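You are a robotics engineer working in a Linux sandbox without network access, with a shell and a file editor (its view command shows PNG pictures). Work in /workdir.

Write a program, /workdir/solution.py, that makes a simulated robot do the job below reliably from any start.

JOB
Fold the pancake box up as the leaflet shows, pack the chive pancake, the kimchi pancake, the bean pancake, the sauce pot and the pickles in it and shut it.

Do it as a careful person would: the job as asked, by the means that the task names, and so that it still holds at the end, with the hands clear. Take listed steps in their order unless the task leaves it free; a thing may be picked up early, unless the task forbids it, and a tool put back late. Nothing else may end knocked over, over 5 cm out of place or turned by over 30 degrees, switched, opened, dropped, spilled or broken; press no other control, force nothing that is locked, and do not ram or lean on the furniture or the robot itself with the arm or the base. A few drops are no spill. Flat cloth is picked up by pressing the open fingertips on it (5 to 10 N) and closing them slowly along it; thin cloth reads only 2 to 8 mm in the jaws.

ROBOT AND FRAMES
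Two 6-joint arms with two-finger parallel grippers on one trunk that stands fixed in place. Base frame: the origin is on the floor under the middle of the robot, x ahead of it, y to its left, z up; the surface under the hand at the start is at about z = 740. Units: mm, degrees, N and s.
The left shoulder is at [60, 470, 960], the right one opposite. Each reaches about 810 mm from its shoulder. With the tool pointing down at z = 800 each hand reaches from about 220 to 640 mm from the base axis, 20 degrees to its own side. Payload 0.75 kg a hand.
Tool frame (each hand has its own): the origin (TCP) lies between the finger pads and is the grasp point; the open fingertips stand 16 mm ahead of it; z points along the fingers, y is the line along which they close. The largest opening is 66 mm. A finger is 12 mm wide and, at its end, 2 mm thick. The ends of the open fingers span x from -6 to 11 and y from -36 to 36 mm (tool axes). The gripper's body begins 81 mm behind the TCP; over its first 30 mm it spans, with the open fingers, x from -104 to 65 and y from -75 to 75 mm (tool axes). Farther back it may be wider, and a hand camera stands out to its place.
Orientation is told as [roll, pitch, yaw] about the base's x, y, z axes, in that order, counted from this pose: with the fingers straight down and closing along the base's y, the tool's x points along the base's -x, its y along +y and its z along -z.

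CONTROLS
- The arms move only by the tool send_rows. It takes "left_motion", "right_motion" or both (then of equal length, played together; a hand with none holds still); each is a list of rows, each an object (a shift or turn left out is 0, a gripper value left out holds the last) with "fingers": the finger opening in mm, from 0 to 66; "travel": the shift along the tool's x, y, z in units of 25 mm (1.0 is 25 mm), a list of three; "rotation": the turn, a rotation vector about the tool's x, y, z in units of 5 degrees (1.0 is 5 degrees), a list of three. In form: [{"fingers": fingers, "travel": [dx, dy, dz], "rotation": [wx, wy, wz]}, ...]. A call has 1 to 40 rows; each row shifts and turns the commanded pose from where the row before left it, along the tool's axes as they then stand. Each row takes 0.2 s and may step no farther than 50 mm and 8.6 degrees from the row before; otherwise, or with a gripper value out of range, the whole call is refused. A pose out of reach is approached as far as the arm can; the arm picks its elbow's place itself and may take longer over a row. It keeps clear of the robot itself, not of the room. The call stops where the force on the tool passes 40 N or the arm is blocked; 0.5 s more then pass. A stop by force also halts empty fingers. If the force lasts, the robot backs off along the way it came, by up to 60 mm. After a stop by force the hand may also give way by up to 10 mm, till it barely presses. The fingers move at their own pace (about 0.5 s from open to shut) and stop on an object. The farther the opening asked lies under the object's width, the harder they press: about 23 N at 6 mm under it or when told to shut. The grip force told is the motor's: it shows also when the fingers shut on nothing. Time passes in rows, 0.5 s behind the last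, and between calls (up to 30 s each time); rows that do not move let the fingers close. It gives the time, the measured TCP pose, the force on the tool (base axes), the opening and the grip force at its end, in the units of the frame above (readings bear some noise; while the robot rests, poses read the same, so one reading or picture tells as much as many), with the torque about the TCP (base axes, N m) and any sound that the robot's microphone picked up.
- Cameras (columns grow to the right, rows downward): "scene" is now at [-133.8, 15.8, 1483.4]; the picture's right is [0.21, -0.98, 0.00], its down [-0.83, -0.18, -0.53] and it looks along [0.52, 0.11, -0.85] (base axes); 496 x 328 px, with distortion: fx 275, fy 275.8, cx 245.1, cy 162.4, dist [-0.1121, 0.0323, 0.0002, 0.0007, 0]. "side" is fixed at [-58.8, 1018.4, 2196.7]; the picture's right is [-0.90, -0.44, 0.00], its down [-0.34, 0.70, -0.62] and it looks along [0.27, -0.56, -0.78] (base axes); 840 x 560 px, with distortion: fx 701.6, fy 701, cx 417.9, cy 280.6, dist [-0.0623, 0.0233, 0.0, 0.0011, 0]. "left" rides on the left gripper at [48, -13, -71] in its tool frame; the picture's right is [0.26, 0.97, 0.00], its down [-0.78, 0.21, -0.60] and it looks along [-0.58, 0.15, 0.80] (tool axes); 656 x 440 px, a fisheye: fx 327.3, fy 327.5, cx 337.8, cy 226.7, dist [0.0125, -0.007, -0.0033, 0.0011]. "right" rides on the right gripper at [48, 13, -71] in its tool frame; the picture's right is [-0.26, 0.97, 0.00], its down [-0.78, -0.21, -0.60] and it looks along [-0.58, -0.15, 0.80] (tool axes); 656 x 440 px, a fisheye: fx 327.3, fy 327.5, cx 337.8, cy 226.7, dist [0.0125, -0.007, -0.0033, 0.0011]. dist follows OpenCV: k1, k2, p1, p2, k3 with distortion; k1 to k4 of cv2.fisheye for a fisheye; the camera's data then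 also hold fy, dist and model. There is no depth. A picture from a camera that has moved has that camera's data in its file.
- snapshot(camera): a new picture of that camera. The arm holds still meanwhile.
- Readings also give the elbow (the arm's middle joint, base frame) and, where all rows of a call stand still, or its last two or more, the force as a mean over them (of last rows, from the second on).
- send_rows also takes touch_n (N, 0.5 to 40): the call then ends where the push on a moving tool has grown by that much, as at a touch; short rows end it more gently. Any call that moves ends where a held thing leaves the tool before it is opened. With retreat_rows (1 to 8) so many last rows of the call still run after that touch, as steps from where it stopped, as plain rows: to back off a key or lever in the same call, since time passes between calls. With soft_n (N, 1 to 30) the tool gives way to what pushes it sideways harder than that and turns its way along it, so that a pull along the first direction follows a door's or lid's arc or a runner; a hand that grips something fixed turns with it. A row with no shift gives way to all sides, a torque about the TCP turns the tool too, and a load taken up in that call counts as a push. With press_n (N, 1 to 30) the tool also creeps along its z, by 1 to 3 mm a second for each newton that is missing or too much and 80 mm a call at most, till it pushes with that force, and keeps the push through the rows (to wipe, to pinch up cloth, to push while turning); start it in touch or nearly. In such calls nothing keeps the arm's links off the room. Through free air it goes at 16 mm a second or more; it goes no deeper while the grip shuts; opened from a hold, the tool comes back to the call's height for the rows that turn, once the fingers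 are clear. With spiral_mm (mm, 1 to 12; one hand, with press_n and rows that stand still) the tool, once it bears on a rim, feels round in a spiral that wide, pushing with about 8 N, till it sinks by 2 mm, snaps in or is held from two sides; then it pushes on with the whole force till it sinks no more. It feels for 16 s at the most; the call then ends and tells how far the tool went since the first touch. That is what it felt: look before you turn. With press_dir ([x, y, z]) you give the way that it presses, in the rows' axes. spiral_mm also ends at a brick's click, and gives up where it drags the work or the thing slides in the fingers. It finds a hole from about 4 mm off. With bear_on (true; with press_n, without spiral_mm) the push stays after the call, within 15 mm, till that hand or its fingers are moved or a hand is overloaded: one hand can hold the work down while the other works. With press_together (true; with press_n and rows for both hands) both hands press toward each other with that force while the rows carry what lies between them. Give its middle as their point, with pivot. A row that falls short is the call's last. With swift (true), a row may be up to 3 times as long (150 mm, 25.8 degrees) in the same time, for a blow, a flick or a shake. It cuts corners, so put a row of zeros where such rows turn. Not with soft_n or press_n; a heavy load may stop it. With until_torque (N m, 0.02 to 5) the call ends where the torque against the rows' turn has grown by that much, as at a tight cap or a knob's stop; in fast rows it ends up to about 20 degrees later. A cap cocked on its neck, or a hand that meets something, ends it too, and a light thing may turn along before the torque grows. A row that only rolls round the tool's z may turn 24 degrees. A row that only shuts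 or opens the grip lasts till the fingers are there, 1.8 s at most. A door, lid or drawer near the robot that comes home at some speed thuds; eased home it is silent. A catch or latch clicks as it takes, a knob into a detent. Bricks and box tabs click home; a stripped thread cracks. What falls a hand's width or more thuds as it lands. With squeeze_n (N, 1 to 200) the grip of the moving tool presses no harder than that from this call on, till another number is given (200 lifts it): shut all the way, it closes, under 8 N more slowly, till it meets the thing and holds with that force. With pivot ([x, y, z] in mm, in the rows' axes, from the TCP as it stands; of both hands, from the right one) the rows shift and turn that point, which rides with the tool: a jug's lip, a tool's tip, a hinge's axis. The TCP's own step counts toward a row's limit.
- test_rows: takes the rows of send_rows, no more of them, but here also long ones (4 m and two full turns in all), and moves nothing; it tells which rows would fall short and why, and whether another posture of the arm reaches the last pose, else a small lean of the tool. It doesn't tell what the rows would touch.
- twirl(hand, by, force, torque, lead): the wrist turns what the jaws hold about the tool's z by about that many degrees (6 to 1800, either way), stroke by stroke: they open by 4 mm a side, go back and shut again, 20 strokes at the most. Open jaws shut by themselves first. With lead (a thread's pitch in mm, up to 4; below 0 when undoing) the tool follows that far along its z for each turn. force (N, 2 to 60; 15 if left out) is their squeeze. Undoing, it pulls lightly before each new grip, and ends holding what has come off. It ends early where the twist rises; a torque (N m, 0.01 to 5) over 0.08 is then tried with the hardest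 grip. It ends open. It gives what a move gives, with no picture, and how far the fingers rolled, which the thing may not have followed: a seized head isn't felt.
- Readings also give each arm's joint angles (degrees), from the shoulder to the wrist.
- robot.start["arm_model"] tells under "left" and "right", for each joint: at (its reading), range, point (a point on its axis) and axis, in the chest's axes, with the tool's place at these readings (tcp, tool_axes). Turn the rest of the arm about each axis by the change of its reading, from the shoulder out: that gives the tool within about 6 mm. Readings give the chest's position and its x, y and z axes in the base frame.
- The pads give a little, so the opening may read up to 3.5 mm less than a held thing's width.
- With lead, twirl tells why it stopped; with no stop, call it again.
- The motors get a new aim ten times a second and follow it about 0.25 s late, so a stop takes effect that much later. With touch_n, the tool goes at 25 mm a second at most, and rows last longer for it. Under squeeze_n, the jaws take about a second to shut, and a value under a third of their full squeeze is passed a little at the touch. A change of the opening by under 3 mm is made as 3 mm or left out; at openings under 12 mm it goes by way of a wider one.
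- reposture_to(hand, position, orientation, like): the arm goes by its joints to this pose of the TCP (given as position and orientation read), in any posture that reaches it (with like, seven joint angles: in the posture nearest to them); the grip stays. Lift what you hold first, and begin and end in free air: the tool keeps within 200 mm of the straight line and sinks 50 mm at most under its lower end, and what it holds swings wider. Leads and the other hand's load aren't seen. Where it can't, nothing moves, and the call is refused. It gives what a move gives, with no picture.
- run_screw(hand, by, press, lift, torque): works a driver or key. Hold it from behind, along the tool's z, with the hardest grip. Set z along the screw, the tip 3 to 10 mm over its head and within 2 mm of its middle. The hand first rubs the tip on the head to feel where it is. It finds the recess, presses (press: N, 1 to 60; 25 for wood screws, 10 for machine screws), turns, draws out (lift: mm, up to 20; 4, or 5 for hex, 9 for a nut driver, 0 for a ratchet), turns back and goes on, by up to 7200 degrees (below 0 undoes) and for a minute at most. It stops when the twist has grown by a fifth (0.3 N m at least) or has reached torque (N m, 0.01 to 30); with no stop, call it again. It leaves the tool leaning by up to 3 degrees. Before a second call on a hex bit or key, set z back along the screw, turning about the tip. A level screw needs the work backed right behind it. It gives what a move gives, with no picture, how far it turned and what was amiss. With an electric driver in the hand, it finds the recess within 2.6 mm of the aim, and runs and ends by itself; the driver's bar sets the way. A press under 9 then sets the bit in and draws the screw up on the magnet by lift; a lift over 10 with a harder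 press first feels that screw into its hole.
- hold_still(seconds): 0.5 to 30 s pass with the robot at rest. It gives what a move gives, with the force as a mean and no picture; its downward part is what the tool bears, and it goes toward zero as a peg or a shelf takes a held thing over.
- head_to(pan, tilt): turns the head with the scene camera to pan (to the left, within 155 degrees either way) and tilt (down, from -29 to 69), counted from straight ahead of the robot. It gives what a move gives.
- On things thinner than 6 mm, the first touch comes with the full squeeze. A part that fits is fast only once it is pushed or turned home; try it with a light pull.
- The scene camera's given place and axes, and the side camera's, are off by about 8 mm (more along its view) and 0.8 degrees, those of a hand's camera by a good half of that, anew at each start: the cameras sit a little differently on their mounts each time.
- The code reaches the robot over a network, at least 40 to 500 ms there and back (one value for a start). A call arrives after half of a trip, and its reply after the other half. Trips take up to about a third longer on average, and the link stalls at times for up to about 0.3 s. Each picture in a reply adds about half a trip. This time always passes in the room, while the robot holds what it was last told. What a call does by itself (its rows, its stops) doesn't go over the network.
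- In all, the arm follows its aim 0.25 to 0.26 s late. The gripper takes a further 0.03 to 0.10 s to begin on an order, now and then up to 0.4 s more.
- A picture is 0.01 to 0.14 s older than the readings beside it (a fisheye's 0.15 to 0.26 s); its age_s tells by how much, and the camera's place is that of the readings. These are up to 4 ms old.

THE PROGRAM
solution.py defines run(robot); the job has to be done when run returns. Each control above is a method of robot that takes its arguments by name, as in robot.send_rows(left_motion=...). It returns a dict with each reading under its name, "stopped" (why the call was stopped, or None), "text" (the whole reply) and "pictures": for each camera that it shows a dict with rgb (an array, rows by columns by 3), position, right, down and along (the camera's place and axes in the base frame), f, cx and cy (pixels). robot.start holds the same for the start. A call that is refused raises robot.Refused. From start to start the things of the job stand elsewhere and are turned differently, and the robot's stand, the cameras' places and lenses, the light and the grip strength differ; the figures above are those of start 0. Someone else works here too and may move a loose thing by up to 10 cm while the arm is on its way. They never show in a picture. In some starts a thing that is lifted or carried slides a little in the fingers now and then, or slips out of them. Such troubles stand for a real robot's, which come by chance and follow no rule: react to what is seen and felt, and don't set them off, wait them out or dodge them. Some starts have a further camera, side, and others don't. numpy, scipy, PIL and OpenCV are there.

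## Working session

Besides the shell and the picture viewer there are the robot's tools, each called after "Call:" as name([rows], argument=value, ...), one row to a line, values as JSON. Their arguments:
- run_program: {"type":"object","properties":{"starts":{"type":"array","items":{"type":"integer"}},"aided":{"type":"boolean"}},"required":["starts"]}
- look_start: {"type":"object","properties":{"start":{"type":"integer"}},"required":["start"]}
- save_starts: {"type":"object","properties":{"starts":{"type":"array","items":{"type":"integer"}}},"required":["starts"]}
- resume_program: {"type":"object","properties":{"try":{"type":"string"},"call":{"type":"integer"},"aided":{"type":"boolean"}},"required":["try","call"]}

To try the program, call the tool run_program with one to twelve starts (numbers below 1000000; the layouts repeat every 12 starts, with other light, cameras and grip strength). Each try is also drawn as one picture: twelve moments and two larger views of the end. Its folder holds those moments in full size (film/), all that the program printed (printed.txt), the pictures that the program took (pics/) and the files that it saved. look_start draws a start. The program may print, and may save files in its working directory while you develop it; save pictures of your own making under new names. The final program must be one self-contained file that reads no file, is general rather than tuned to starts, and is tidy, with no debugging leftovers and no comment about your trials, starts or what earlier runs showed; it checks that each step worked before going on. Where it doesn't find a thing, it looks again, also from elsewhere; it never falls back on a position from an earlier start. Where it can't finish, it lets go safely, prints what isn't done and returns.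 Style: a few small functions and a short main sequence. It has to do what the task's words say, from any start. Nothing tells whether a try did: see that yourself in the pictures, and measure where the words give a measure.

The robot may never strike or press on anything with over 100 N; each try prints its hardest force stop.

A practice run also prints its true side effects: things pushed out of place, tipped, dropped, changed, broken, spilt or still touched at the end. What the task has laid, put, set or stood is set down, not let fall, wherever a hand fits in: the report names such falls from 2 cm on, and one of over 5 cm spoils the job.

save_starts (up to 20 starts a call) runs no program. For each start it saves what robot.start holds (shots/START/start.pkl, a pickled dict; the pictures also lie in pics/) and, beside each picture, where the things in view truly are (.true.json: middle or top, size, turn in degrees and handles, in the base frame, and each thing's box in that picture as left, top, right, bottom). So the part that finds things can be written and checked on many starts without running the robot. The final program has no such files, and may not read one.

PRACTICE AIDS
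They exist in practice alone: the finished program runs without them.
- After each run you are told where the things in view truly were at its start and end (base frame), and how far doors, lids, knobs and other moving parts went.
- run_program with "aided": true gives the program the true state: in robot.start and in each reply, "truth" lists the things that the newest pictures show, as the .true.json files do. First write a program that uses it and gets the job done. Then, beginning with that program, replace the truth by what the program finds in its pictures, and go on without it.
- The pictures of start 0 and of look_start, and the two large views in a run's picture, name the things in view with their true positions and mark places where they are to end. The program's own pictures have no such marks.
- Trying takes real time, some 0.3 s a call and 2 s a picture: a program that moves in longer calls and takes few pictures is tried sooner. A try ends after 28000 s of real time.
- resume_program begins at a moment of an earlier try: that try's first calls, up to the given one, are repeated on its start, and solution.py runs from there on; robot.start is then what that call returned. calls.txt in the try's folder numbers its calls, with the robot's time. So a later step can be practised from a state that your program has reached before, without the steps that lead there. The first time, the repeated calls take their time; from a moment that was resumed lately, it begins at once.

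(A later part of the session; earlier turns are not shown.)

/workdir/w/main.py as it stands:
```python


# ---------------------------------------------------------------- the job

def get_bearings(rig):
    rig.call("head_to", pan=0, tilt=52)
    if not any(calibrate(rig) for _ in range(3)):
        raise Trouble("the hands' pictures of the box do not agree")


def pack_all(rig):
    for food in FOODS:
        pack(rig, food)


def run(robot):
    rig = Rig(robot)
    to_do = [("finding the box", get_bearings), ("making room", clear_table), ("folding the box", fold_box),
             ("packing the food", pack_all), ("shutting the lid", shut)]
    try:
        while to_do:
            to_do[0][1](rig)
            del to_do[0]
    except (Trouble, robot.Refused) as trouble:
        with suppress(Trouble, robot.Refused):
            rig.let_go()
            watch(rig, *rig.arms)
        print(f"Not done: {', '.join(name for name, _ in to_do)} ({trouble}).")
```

View /workdir/w/a.png

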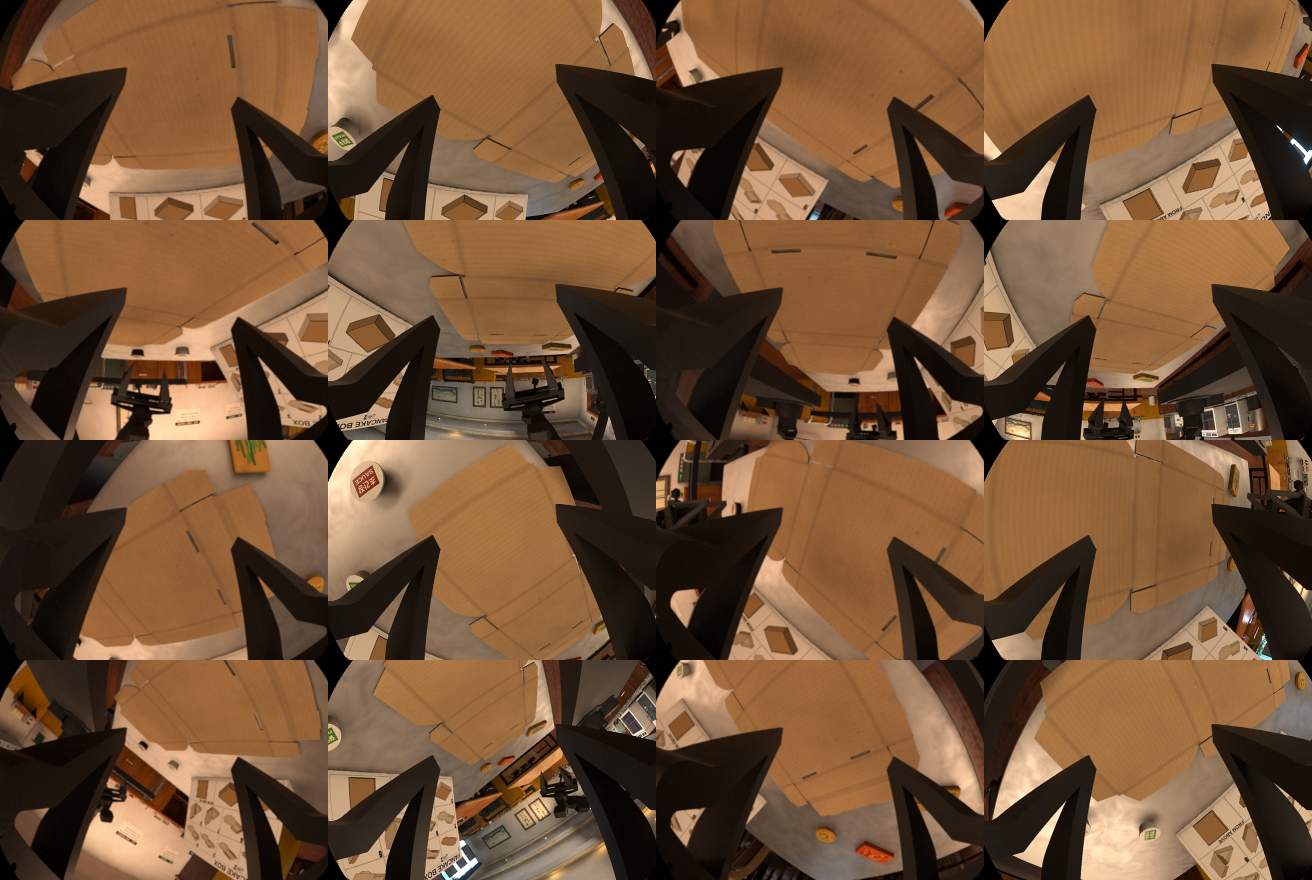

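```bash
cd /workdir/w && wc -l core.py rig.py box.py see.py eyes.py fold.py pack.py main.py && cat see.py
```

```text
  159 core.py
  233 rig.py
   43 box.py
  268 see.py
  145 eyes.py
  410 fold.py
  282 pack.py
   28 main.py
 1568 total


# ---------------------------------------------------------------- pictures

@dataclass
class View:
    """A picture with its camera's place and axes."""
    picture: dict
    origin: np.ndarray
    axes: np.ndarray

    def moved(self, by):
        """Shifted along and turned about its own axes."""
        return View(self.picture, self.origin + self.axes @ by[:3], self.axes @ rot(by[3:], 1))

    def pixels(self, points):
        p, k = self.picture, self.picture["dist"]
        x, y, z = np.moveaxis((points - self.origin) @ self.axes, -1, 0)
        radius = np.hypot(x, y) + 1e-9
        angle = np.arctan2(radius, z)
        if p["model"] == "fisheye":
            spread = angle * np.polyval([*k[::-1], 1], np.minimum(angle, 1.5) ** 2)
        else:
            slope = np.tan(np.minimum(angle, 1.2))
            spread = slope * np.polyval([k[4], k[1], k[0], 1], slope ** 2)
        return np.stack([p["cx"] + p["f"] * spread * x / radius, p["cy"] + p["fy"] * spread * y / radius], -1)

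    def colours(self, pixels):
        """The colours at a grid of pixels; black outside the picture."""
        return cv2.remap(self.picture["rgb"].astype(np.float32), pixels.astype(np.float32), None, cv2.INTER_LINEAR)

    def across(self, edges):
        """Where edge points show, and which way is outward there."""
        at, along, out = (self.pixels(edges[:, 0] + 0.1 * way) for way in (0, edges[:, 1], edges[:, 2]))
        normals = unit(along - at)[:, ::-1] * [1, -1]
        return at, normals * np.sign(((out - at) * normals).sum(1))[:, None]


def view_of(picture):
    axes = Rotation.from_matrix(np.c_[picture["right"], picture["down"], picture["along"]]).as_matrix()
    return View(picture, np.array(picture["position"], float), axes)


def brown_ends(inside, drop, outside):
    """How sharply brown, yellow or orange gives way to the grey of the table, whatever shadow lies on it."""
    tint = outside[..., 0] / (outside[..., 2] + 1)
    plain = (inside[..., 0] > 1.22 * tint * inside[..., 2]) & (inside[..., 0] > 50) & (outside[..., 2] > 40) & (tint < 1.7)
    return plain * (drop[..., 0] - tint * drop[..., 2]) / (inside[..., 0] + 1)


def black_ends(inside, drop, outside):
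    """How sharply a black finger gives way to something light."""
    return (inside[..., 0] < 70) * (outside[..., 0] > 85) * drop[..., 0] / -200


@dataclass
class Shape:
    """Edge points (each a place, a way along and a way out), and the convex solids (normals, levels) they bound."""
    edges: np.ndarray
    solids: list
    contrast: object = brown_ends

    def placed(self, origin, axes):
        return Shape(self.edges @ axes.T + np.outer(X, origin),
                     [(normals @ axes.T, levels + normals @ axes.T @ origin) for normals, levels in self.solids],
                     self.contrast)

    def within(self, frame):
        return self.placed(frame.origin, frame.axes)

    def depth(self, origin, rays):
        """How far each ray gets before it meets the shape."""
        depth = np.full(len(rays), np.inf)
        for normals, levels in self.solids:
            rates = rays @ normals.T + 1e-12
            meets = (levels - normals @ origin) / rates
            enters, leaves = np.where(rates < 0, meets, 0).max(1), np.where(rates > 0, meets, np.inf).min(1)
            depth = np.where(enters < leaves, np.minimum(depth, enters), depth)
        return depth

    def outline(self, view):
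        """Which edge points lie on the outline in this view."""
        rays = unit(self.edges[:, 0] - view.origin)
        aside = unit(np.cross(rays, self.edges[:, 1]))
        aside *= np.sign((aside * self.edges[:, 2]).sum(1))[:, None] / view.picture["f"]
        return np.flatnonzero(np.all([np.isinf(self.depth(view.origin, rays + k * aside)) for k in (0.05, 3, 7)], 0))


def joined(shapes):
    return Shape(np.vstack([s.edges for s in shapes]), [solid for s in shapes for solid in s.solids])


def plate(outline, low, high):
    """A convex outline given thickness."""
    corners = np.c_[outline, np.zeros(len(outline))]
    edges, normals, levels = [], [Z, -Z], [high, -low]
    for a, b in zip(corners, np.roll(corners, -1, 0)):
        out = unit(np.cross(b - a, Z))
        out *= np.sign(out @ (a - corners.mean(0)))
        normals.append(out)
        levels.append(out @ a)
        for at in np.linspace(a, b, 2 * int(np.linalg.norm(b - a) / 7) + 1)[1::2]:
            edges += [(at + high * Z, unit(b - a), out + Z), (at + low * Z, unit(b - a), out - Z)]
    return Shape(np.array(edges), [(np.array(normals), np.array(levels))])


PLATES = {name: plate(panel[3], 0, 3) for name, panel in PANELS.items()}


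def card(angles, names=PANELS):
    """Panels of the box, in its frame, with the creases at these angles."""
    shapes = []
    for name in names:
        origin, *ends = folded(name, np.array([0 * Z, X, Y, Z]), angles)
        shapes.append(PLATES[name].placed(origin, (ends - origin).T))
    return joined(shapes)


def finger_edges(gap):
    """The fingers' edges as their own camera sees them, in the tool's frame."""
    lines = (((-0.97, -0.08, 16.38), (-21.3, 5.2, -44), -X), ((-0.97, -0.08, 16.38), (11.5, -0.08, 16.38), Z),
             ((9.27, 0.32, 16.38), (21.6, 25.9, -44), (1, 0.3, 0.3)))
    edges = np.array([(a + s * (b - a) + gap / 2 * Y, unit(b - a), out)
                      for a, b, out in np.array(lines) for s in np.linspace(0.1, 0.72, 10)])
    return Shape(np.vstack([edges, edges * [1, -1, 1]]), [], black_ends)


def sight(view, shape, reach):
    """Which of a shape's edge points are found within `reach` pixels, where, and the edges' normals there."""
    chosen = shape.outline(view)
    at, normals = view.across(shape.edges[chosen])
    if not len(chosen):
        return chosen, at, normals
    steps = np.arange(-reach - 5, reach + 5.1, 0.5)
    spots = at[:, None] + steps[:, None] * normals[:, None]
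    colours = np.mean([view.colours(spots + k * normals[:, None, ::-1] * [1, -1]) for k in range(-2, 3)], 0)
    score = shape.contrast(colours[:, :-20], colours[:, 8:-12] - colours[:, 12:-8], colours[:, 20:])
    peak = score[:, 1:-1].argmax(1)
    before, top, after = (score[np.arange(len(peak)), peak + k] for k in range(3))
    offset = steps[peak + 11] + 0.25 * (after - before) / np.maximum(2 * top - before - after, 1e-6)
    good = (top > 0.05) & (top >= np.maximum(before, after)) & (np.minimum(before, after) > 0)
    return chosen[good], (at + offset[:, None] * normals)[good], normals[good]


def fit(scene, spreads, reaches):
    """The values for which the (view, shape) pairs of scene(values) agree best, their doubts, and how many
    edge points agree in each pair."""
    spreads = np.array(spreads, float)
    values = 0 * spreads
    for reach in reaches:
        found = [sight(view, shape, reach) for view, shape in scene(values)]

        def misses(values):
            return [((view.pixels(shape.edges[chosen, 0]) - at) * normals).sum(1)
                    for (view, shape), (chosen, at, normals) in zip(scene(values), found)]
        miss = np.concatenate(misses(values))
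        slopes = np.array([np.concatenate(misses(values + step)) - miss for step in np.diag(spreads) / 100]) * 100
        change = 0 * spreads
        for scale in np.geomspace(reach, reach / 6, 12):
            weights = 0.03 * scale ** 2 / (scale ** 2 + (miss + change @ slopes) ** 2) ** 2
            doubt = np.linalg.inv(slopes * weights @ slopes.T + np.eye(len(values)))
            change = -doubt @ (slopes * weights @ miss + values / spreads)
        values = values + change * spreads
    return values, spreads * np.sqrt(np.diag(doubt)), [int((abs(miss) < 1.5).sum()) for miss in misses(values)]


GRID = 4.0
PLAN = np.stack(np.meshgrid(np.arange(-100, 1000, GRID), np.arange(-760, 760, GRID), TABLE, indexing="ij"), -1)[:, :, 0]


def tints(colours):
    """How much redder than blue, and than green, colours are."""
    red, green, blue = np.moveaxis(np.log(colours + 4), -1, 0)
    return red - blue, red - green


def search(view, parts, frames):
    """Slide the box over the table from each of these frames; the frame in which it covers the most brown."""
    colours = view.colours(view.pixels(PLAN))
    warm, ruddy = tints(colours)
    lit = (colours[..., 1] > 50) & (PLAN[..., 0] > 180) & (PLAN[..., 0] < 700) & (abs(PLAN[..., 1]) < 550)
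    grey, brown = np.percentile(warm[lit], [40, 95])
    brownness = np.float32(lit * np.clip((warm - (grey + brown) / 2) / 0.1, -1, 1))
    best = -np.inf, None
    for frame in frames:
        covered = np.zeros(PLAN.shape[:2], np.float32)
        for part in parts:
            points = frame.world(part.edges[:, 0]) - view.origin
            shadow = view.origin + points * (TABLE - view.origin[2]) / points[:, 2:]
            cv2.fillConvexPoly(covered, cv2.convexHull(np.int32((shadow - PLAN[0, 0])[:, 1::-1] / GRID + 0.5)), 1)
        left, top, width, height = cv2.boundingRect(np.uint8(covered))
        scores = cv2.matchTemplate(brownness, covered[top:top + height, left:left + width], cv2.TM_CCORR)
        row, column = np.unravel_index(scores.argmax(), scores.shape)
        if (score := scores.max() / covered.sum()) > best[0]:
            best = score, Frame(frame.origin + GRID * np.array([row - top, column - left, 0]), frame.axes[:, 1])
    return best


HUES = {"grey": (0, 0), "brown": (0.5, 0.18), "yellow": (1.04, 0.27), "red": (1.22, 0.78), "green": (0.34, -0.3)}


@dataclass(frozen=True)
class Food:
    """A thing to pack: its size, and the hues and size of the patch that it shows from above."""
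    name: str
    length: float
    width: float
    height: float
    hues: tuple
    patch: tuple


FOODS = [Food("chive pancake", 100, 50, 17, ("yellow", "green"), (98, 48)),
         Food("kimchi pancake", 100, 50, 17, ("red",), (98, 48)),
         Food("bean pancake", 56, 56, 17, ("yellow",), (53, 53)),
         Food("sauce pot", 51, 51, 25, ("reddish",), (34, 26)),
         Food("pickles", 51, 51, 25, ("greenish",), (34, 26))]
FINE_PLAN = np.stack(np.meshgrid(np.arange(190, 850.0), np.arange(-720, 720.0), TABLE), -1)[:, :, 0]


def showing(view, hues, darkest=40):
    """The view with its picture turned into 1 where it has one of these hues, and 0 elsewhere."""
    colours = cv2.GaussianBlur(view.picture["rgb"].astype(np.float32), (0, 0), 0.7)
    tint = np.dstack(tints(colours))
    greys = tint[(tint[..., 0] < 0.62) & (abs(colours[..., 0] - 160) < 85)]
    warm, ruddy = np.moveaxis(tint - np.median([*greys[::50], (0.37, 0.18)], 0), -1, 0)
    nearest = np.argmin([(warm - a) ** 2 + (ruddy - b) ** 2 for a, b in HUES.values()], 0)
    kinds = {hue: nearest == index for index, hue in enumerate(HUES)}
    kinds.update(reddish=ruddy > 0.45 * warm + 0.06, greenish=(ruddy < 0.2 * warm - 0.08) & (warm > -0.05))
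    marks = np.any([kinds[hue] for hue in hues], 0) & (colours.max(-1) > darkest)
    return View({**view.picture, "rgb": marks}, view.origin, view.axes)


def table_top(view):
    """Points that lie well within the table's edges."""
    bare = np.uint8(showing(view, ("grey",), 70).colours(view.pixels(PLAN)) * (abs(PLAN[..., 0] - 440) < 200) > 0.5)
    bare = cv2.morphologyEx(cv2.medianBlur(bare, 5), cv2.MORPH_OPEN, np.ones((23, 23)), borderValue=0)
    cv2.fillConvexPoly(bare, cv2.convexHull(cv2.findNonZero(bare)), 1)
    return PLAN[cv2.erode(bare, np.ones((25, 25))) > 0]


def spot(view, food, floor=0, beside=()):
    """Where a food lies: its middle, the yaw of its length, and the mm by which its size is off; or None."""
    top, marked = view.pixels(FINE_PLAN + (floor + food.height) * Z), showing(view, food.hues)
    patch = marked.colours(top) > 0.5
    if food.patch[0] > food.length - 10:
        patch &= marked.colours(view.pixels(FINE_PLAN + (floor + 4) * Z)) > 0.5
    patch = np.uint8(patch)
    for other, middle, yaw in beside:
        corners = cv2.boxPoints((tuple((middle - FINE_PLAN[0, 0])[:2]), (other.length + 4, other.width + 4), float(yaw)))
        cv2.fillConvexPoly(patch, np.int32(corners + 0.5), 0)
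    patch = cv2.morphologyEx(patch, cv2.MORPH_CLOSE, np.ones((9, 9)))
    plain, found = showing(view, ("grey", "brown"), 65).colours(top), []
    for contour in cv2.findContours(patch, cv2.RETR_EXTERNAL, cv2.CHAIN_APPROX_NONE)[0]:
        (x, y), (a, b), yaw = cv2.minAreaRect(contour)
        off = abs(np.array([max(a, b), min(a, b)]) - food.patch)
        if (off < 0.22 * np.array(food.patch)).all() and cv2.contourArea(contour) > 0.68 * a * b:
            ring = np.int32(contour[:, 0] + 5 * unit(contour[:, 0] - (x, y)))
            if plain.take(ring @ [1, patch.shape[1]], mode="clip").mean() > 0.5:
                found.append((FINE_PLAN[0, 0] + (x, y, floor), yaw + 90 * (b > a), off.max()))
    return min(found, key=lambda place: place[2], default=None)


def share_seen(view, food, middle, yaw):
    """The share of a food's top that has the food's hues, if it lies at this place."""
    along, across = 0.45 * food.length - 0.45 * food.width + 0.33 * food.patch[1], 0.33 * food.patch[1]
    top = [(a, b, food.height) for a in np.linspace(-along, along, 15) for b in np.linspace(-across, across, 15)]
    return showing(view, food.hues).colours(view.pixels(middle + top @ rot(Z, yaw).T)[None]).mean()
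```

```bash
cd /workdir/w && cat eyes.py rig.py
```

```text
# ---------------------------------------------------------------- looking

def raw_view(rig, camera):
    return view_of(rig.call("snapshot", camera=camera)["pictures"][camera])


def corrected(view, arm, joints, errors):
    """A hand's view, given the offsets of the arm's six joints and the six errors of its camera's mount."""
    (tip, axes), (read_tip, read_axes) = arm.forward(joints + errors[:6]), arm.forward(joints)
    view, turn = view.moved(errors[6:]), axes @ read_axes.T
    return View(view.picture, tip + turn @ (view.origin - read_tip), turn @ view.axes)


def hand_view(rig, arm):
    return corrected(raw_view(rig, arm.name), arm, arm.joints, np.r_[arm.offsets, arm.mount])


def head_view(rig):
    """The table as the head sees it, with both hands out of the way."""
    rig.travel({arm: rig.at(arm.shoulder * [0, 1.1, 0] + [300, 0, 1040], DOWN, 66) for arm in rig.arms}, 260)
    return raw_view(rig, "scene").moved(rig.head_mount)


def find_box(rig, view):
    """Where the box roughly lies, from the head's view."""
    parts = [card(rig.angles, [name]) for name in PANELS]
    turns = range(-40, 41, 2) if rig.angles else range(1, 360, 2)
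    score, frame = search(view, parts, [rig.frame.moved([0, 0, turn]) for turn in turns])
    if score < 0.4:
        raise Trouble("the box is not to be seen")
    return frame.moved(fit(lambda by: [(view, card(rig.angles).within(frame.moved(by)))], [10, 10, 3], [6, 3, 2])[0])


STATIONS = [(-60, 150, 90, 0, 10, 45), (-70, 120, 70, -15, 25, 0), (0, 140, 70, -10, 35, 90), (30, 200, 110, 10, 20, 120),
            (-80, 230, 140, 15, 0, 60), (-70, 130, 120, 20, 40, 20), (-40, 250, 180, 10, 45, 70), (-100, 130, 170, -10, 15, -30)]


def calibrate(rig):
    """Look at the flat box from many sides, and fit its place with the errors of the joints and cameras."""
    head = head_view(rig)
    frame, flat, shots = find_box(rig, head), card({}), []
    rig.frame = Frame([400, 0], Y)
    for x, y, z, *tilt in STATIONS:
        rig.travel({arm: pose([x, rig.side(arm) * y, z], rig.tilted(arm, *tilt), 66) for arm in rig.arms}, 0)
        for index, arm in enumerate(rig.arms):
            fingers = finger_edges(arm.opening).placed(*arm.reading)
            shots.append((index, raw_view(rig, arm.name), arm.joints, fingers))

    def scene(values):
        shape = flat.within(frame.moved(values[30:]))
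        pairs = [(head.moved(values[24:30]), shape)]
        for index, view, joints, fingers in shots:
            errors = values[12 * index:12 * index + 12]
            pairs += [(corrected(view, rig.arms[index], joints, errors), shape), (view.moved(errors[6:]), fingers)]
        return pairs
    spreads = 2 * [1, 0.5, 0.5, 2.5, 1.5, 2.5, 4, 4, 4, 0.35, 0.35, 0.35] + [8, 8, 12, 0.7, 0.7, 0.7, 20, 20, 2]
    values, _, agreeing = fit(scene, spreads, [45, 30, 20, 12, 6, 4, 4])
    rig.say(f'calibrated {sorted(agreeing[1::2])[:3]} {values[:6]} {values[12:18]}')  #DEV
    if sorted(agreeing[1::2])[2] < 50:
        return False
    for arm, errors in zip(rig.arms, (values[:12], values[12:24])):
        arm.offsets, arm.mount, arm.aim = errors[:6], errors[6:], arm.aim + errors[:6]
    rig.head_mount, rig.frame = values[24:30], frame.moved(values[30:])
    rig.table = table_top(head.moved(rig.head_mount))
    return True


def watch(rig, *arms):
    """Take hands to where they overlook the box."""
    def post(arm):
        if arm is rig.back and "back" in rig.angles:
            return pose([-35, 210, 280], rig.tilted(arm, 14, -6, 15), 66)
        return pose([-35, rig.side(arm) * 135, 170], rig.tilted(arm, 16, 10, 15), 66)
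    rig.travel({arm: post(arm) for arm in arms}, 250 if rig.back in arms and "back" in rig.angles else 110)


def refit(rig, views):
    """Fit the box's place and its loose creases to its outline. Tells how many edge points agree."""
    loose = [name for name in rig.angles if name in LID_PARTS or "inner" not in rig.angles]

    def state(by):
        return rig.frame.moved(by), {**rig.angles, **{name: rig.angles[name] + a for name, a in zip(loose, by[3:])}}

    def scene(by):
        frame, angles = state(by)
        shape = card(angles).within(frame)
        return [(view, shape) for view in views]
    by, _, agreeing = fit(scene, [30, 30, 12] + [12] * len(loose), [45, 30, 20, 12, 6, 4, 3])
    rig.frame, rig.angles = state(by)
    return sum(agreeing)


def flutes(view, frame, angles, ear):
    """How clearly the corrugation shows where an ear's upper edge would be."""
    corners = np.array(PANELS[ear][3])
    ys = np.linspace(abs(corners[4, 1]) + 8, abs(corners[2, 1]), 100)
    edge = np.c_[np.interp(ys, abs(corners[:1:-1, 1]), corners[:1:-1, 0]), np.sign(corners[0, 1]) * ys, np.full(100, 1.5)]
    light = np.log(view.colours(view.pixels(frame.world(folded(ear, edge, angles))[None]))[..., 0] + 30)
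    return abs(np.mean(np.clip(light - cv2.blur(light, (15, 1)), -0.15, 0.15) * np.exp(2j * np.pi * ys / 7.5)))


def sweep(rig, views, name):
    """Try a crease at all its angles, with the crease that carries it, and keep what agrees best."""
    parent, now = PANELS[name][0], rig.angles.setdefault(name, 0)

    def outline(angles):
        shape = card(angles).within(rig.frame)
        found = sum(len(np.unique(sight(view, shape, 3)[1] // 7, axis=0)) for view in views)
        return found - abs(angles[name] - now) / 15

    def ribs(angles):
        return sum(flutes(view, rig.frame, angles, name) for view in views)
    if parent not in ("base", "back"):
        sweep(rig, views, parent)
    if name.endswith(" ear"):
        trials = [{name: a, parent: rig.angles[parent] + b} for a in range(-40, 125) for b in (-1.5, 0, 1.5)]
    elif name in ("back", "lid"):
        trials = [{"back": b, "lid": total - b} for b in range(0, 91, 10) for total in range(b - 10, 3 * b + 40, 2) if total < b + 96]
    else:
        trials = [{name: a} for a in range(0, 125, 2)]
    rig.angles = max(({**rig.angles, **trial} for trial in trials), key=ribs if name.endswith(" ear") else outline)
    return refit(rig, views)


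def examine(rig, views, unsure):
    agreeing = refit(rig, views)
    for name in unsure:
        agreeing = sweep(rig, views, name)
    return agreeing


def look(rig, *unsure):
    """Find the box's place anew with the free hands' cameras, and the angles of the creases named."""
    for _ in range(3):
        views = [hand_view(rig, arm) for arm in rig.arms if not arm.push.any()]
        rig.before()  #DEV
        agreeing = examine(rig, views, unsure)
        agreeing = rig.truly(views, unsure, agreeing)  #DEV
        if agreeing > 45 * len(views):
            return
        rig.frame = find_box(rig, head_view(rig))
        watch(rig, *rig.arms)
    raise Trouble("the box does not look as it should")


# ---------------------------------------------------------------- motion in the box's frame

class Trouble(Exception):
    """A step that cannot be done."""


class Stopped(Trouble):
    """A move that the robot broke off."""


@dataclass
class Pose:
    """Fingertip midpoint, tool axes, opening and the force to exert, in the box's frame."""
    at: np.ndarray
    axes: np.ndarray
    gap: float
    push: np.ndarray

    def moved(self, shift, **changes):
        return replace(self, at=self.at + shift, **changes)

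    def pushing(self, push):
        return replace(self, push=np.array(push, float))

    def backed(self, distance):
        return self.moved(-distance * self.axes[:, 2])

    def above(self, height):
        return self.moved(max(0, height - self.at[2]) * Z, push=np.zeros(3))


def pose(at, axes, gap=0, finger=None, push=(0, 0, 0)):
    """A pose with the fingertips' midpoint at `at`, or with the fingertip on the side `finger` there."""
    side = 0 if finger is None else np.sign(axes[:, 1] @ finger)
    return Pose(np.array(at, float) - side * gap / 2 * axes[:, 1], axes, gap, np.array(push, float))


def upright(yaw):
    """Tool axes with the fingers down and the back of the hand facing `yaw`."""
    return rot(Z, yaw) @ DOWN


def lean(toward, degrees):
    """The rotation that tips the wrist toward a level direction."""
    return rot(unit(np.cross(Z, toward)), degrees)


class Frame:
    """The box's frame: x away from the robot, y toward the lid, z up; a mirror image if the lid lies right."""

    def __init__(self, origin, toward_lid):
        self.origin = np.array([origin[0], origin[1], TABLE])
        y = unit([toward_lid[0], toward_lid[1], 0])
        self.sense = np.sign(y[1])
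        self.axes = np.c_[self.sense * np.cross(y, Z), y, Z]

    def moved(self, by):
        """Shifted along the robot's x and y, and turned."""
        return Frame(self.origin[:2] + by[:2], rot(Z, by[2]) @ self.axes[:, 1])

    def world(self, points):
        return np.asarray(points) @ self.axes.T + self.origin

    def local(self, points):
        return (points - self.origin) @ self.axes

    def world_pose(self, p):
        return self.world(p.at), self.axes @ p.axes * [1, self.sense, 1]

    def local_pose(self, tip, axes, gap, push):
        return Pose(self.local(tip), self.axes.T @ axes * [1, self.sense, 1], gap, push @ self.axes)


class Rig:
    """Both arms, moved by poses in the box's frame."""

    def __init__(self, robot):
        self.robot = robot
        self.arms = [Arm(name, robot.start) for name in ("left", "right")]
        self.frame = Frame([400, 0], Y)
        self.head_mount = np.zeros(6)
        self.angles, self.foods, self.packed, self.table, self.clicks = {}, {}, [], None, 0

    @property
    def back(self):
        """The arm on the lid's side."""
        return self.arms[int(self.frame.sense < 0)]

    @property
    def front(self):
        return self.other(self.back)

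    def other(self, arm):
        return self.arms[arm is self.arms[0]]

    def side(self, arm):
        return 1 if arm is self.back else -1

    def tilted(self, arm, ahead, aside, yaw):
        """Tool axes that lean away from the robot and toward the arm's own side, and are turned inward."""
        return lean(X, ahead) @ lean(self.side(arm) * Y, aside) @ upright(-self.side(arm) * yaw)

    def call(self, control, **arguments):
        reply = getattr(self.robot, control)(**arguments)
        self.clicks += str(reply.get("heard")).count("click")
        if "left_position" in reply:
            for arm in self.arms:
                arm.read(reply)
        return reply

    def at(self, tip, axes, gap):
        """A pose that is given in the robot's frame."""
        return self.frame.local_pose(np.array(tip, float), axes, gap, 0 * Z)

    def aimed(self, arm):
        return self.frame.local_pose(*arm.forward(arm.aim), arm.gap, arm.push)

    def reached(self, arm):
        return self.frame.local_pose(*arm.where(), arm.opening, arm.push)

    def line(self, arm, poses, step):
        """Joint targets, a row each, along straight lines through the poses."""
        q, a, targets = arm.aim, self.aimed(arm), []
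        for b in poses:
            turn = turn_between(a.axes, b.axes)
            rows = max(np.linalg.norm(b.at - a.at) / step, np.linalg.norm(turn) / min(step, 6),
                       np.linalg.norm(b.push - a.push) / 3)
            for s in np.linspace(0, 1, int(rows) + 2)[1:]:
                p = Pose(a.at + s * (b.at - a.at), a.axes @ rot(turn, s), 0, 0)
                q = arm.inverse(*self.frame.world_pose(p), q)
                targets.append((q, a.gap + s * (b.gap - a.gap), self.frame.axes @ (a.push + s * (b.push - a.push))))
            a = b
        return targets

    def swing(self, arm, goal, step=35):
        """Joint targets that turn the wrist's joints evenly while the fingertips go straight."""
        tip, axes = self.frame.world_pose(goal)
        first, last = arm.aim, arm.inverse(tip, axes, EASY)
        start = arm.forward(first)[0]
        rows = max(np.linalg.norm(tip - start), 4 * abs(last - first).sum()) / step
        targets = []
        for s in np.linspace(0, 1, int(rows) + 2)[1:]:
            q = first + s * (last - first)
            for _ in range(4):
                jacobian = arm.jacobian(q)[:, :3]
                miss = start + s * (tip - start) - arm.forward(q)[0]
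                q[:3] += np.linalg.solve(jacobian.T @ jacobian + 3 * np.eye(3), jacobian.T @ miss)
            targets.append((q, goal.gap, np.zeros(3)))
        return targets

    def play(self, plans, wait=1, **options):
        """Send joint targets; an arm without any keeps its own."""
        plans = {arm: plans.get(arm, [(arm.aim, arm.gap, arm.push)]) for arm in self.arms}
        done, count = 0, max(map(len, plans.values())) + wait
        while done < count:
            batch = range(done, min(done + 40, count))
            rows = {arm.name + "_motion": [arm.row(*plan[min(i, len(plan) - 1)]) for i in batch]
                    for arm, plan in plans.items()}
            stop = self.call("send_rows", **rows, **options)["stopped"]
            if not stop:
                done += 40
            elif "left the tool" in stop:
                done += max(1, int(re.findall(r"\d+", stop + " 1")[0]))
                for arm in self.arms:
                    arm.command, arm.unsure = arm.reading, True
            else:
                for arm in self.arms:
                    arm.rebase()
                raise Stopped(stop)
        for arm in self.arms:
            arm.aim = arm.inverse(*arm.forward(arm.aim), arm.joints)

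    def go(self, arm, *poses, step=20, **options):
        self.play({arm: self.line(arm, poses, step)}, **options)

    def reposture(self, arm, tcp, axes, like):
        """Command a pose outright, so that the commanded pose is known again."""
        angles = Rotation.from_matrix(axes @ DOWN).as_euler("xyz", degrees=True)
        with suppress(self.robot.Refused):
            self.call("reposture_to", hand=arm.name, position=list(map(float, tcp)), orientation=angles.tolist(),
                      like=np.insert(like * arm.signs, 2, 0).tolist())
            arm.command, arm.unsure = (np.array(tcp, float), axes), False

    def travel(self, goals, height=110):
        """Take one or both arms up, across and down to poses in free air."""
        def leg(plans):
            if plans:
                self.play(plans)
                for moved in plans:
                    moved.learn()
        here = {arm: self.aimed(arm) for arm in goals}
        leg({arm: self.line(arm, [p.above(0), p.above(height)], 25) for arm, p in here.items() if p.at[2] < height - 1})
        for arm in goals:
            arm.trim[:] = 0
            if arm.unsure:
                self.reposture(arm, *arm.command, arm.joints)
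        leg({arm: self.swing(arm, p.above(height)) for arm, p in goals.items()})
        leg({arm: self.line(arm, [p], 20) for arm, p in goals.items() if p.at[2] < height - 1})

    def settle(self, arm, within=1.0):
        """Take out what is left of the position error, in free air."""
        goal = arm.aim
        for _ in range(3):
            if np.linalg.norm(arm.where()[0] - arm.forward(goal)[0]) < within:
                break
            arm.aim = arm.joints + arm.offsets
            miss = goal - arm.aim
            miss[3:] = 0
            arm.aim = goal - miss
            arm.trim += np.where(miss * arm.heading > 0, miss, 0) * (abs(arm.heading) > 0.99)
            self.play({arm: [(goal, arm.gap, arm.push)]})

    def approach(self, arm, goal, height=110):
        self.travel({arm: goal}, height)
        self.settle(arm)

    def let_go(self):
        """Open both hands a little and draw them back."""
        for arm in self.arms:
            loose = self.aimed(arm).moved(0, gap=min(arm.opening + 16, 66), push=0 * Z)
            with suppress(Stopped):
                self.go(arm, loose, wait=3)
                self.go(arm, loose.backed(50), step=10, squeeze_n=200)

    @contextmanager
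    def trying(self):
        """Let go if a move is broken off, so that the step can be begun again."""
        try:
            yield
        except Stopped:
            self.let_go()
```

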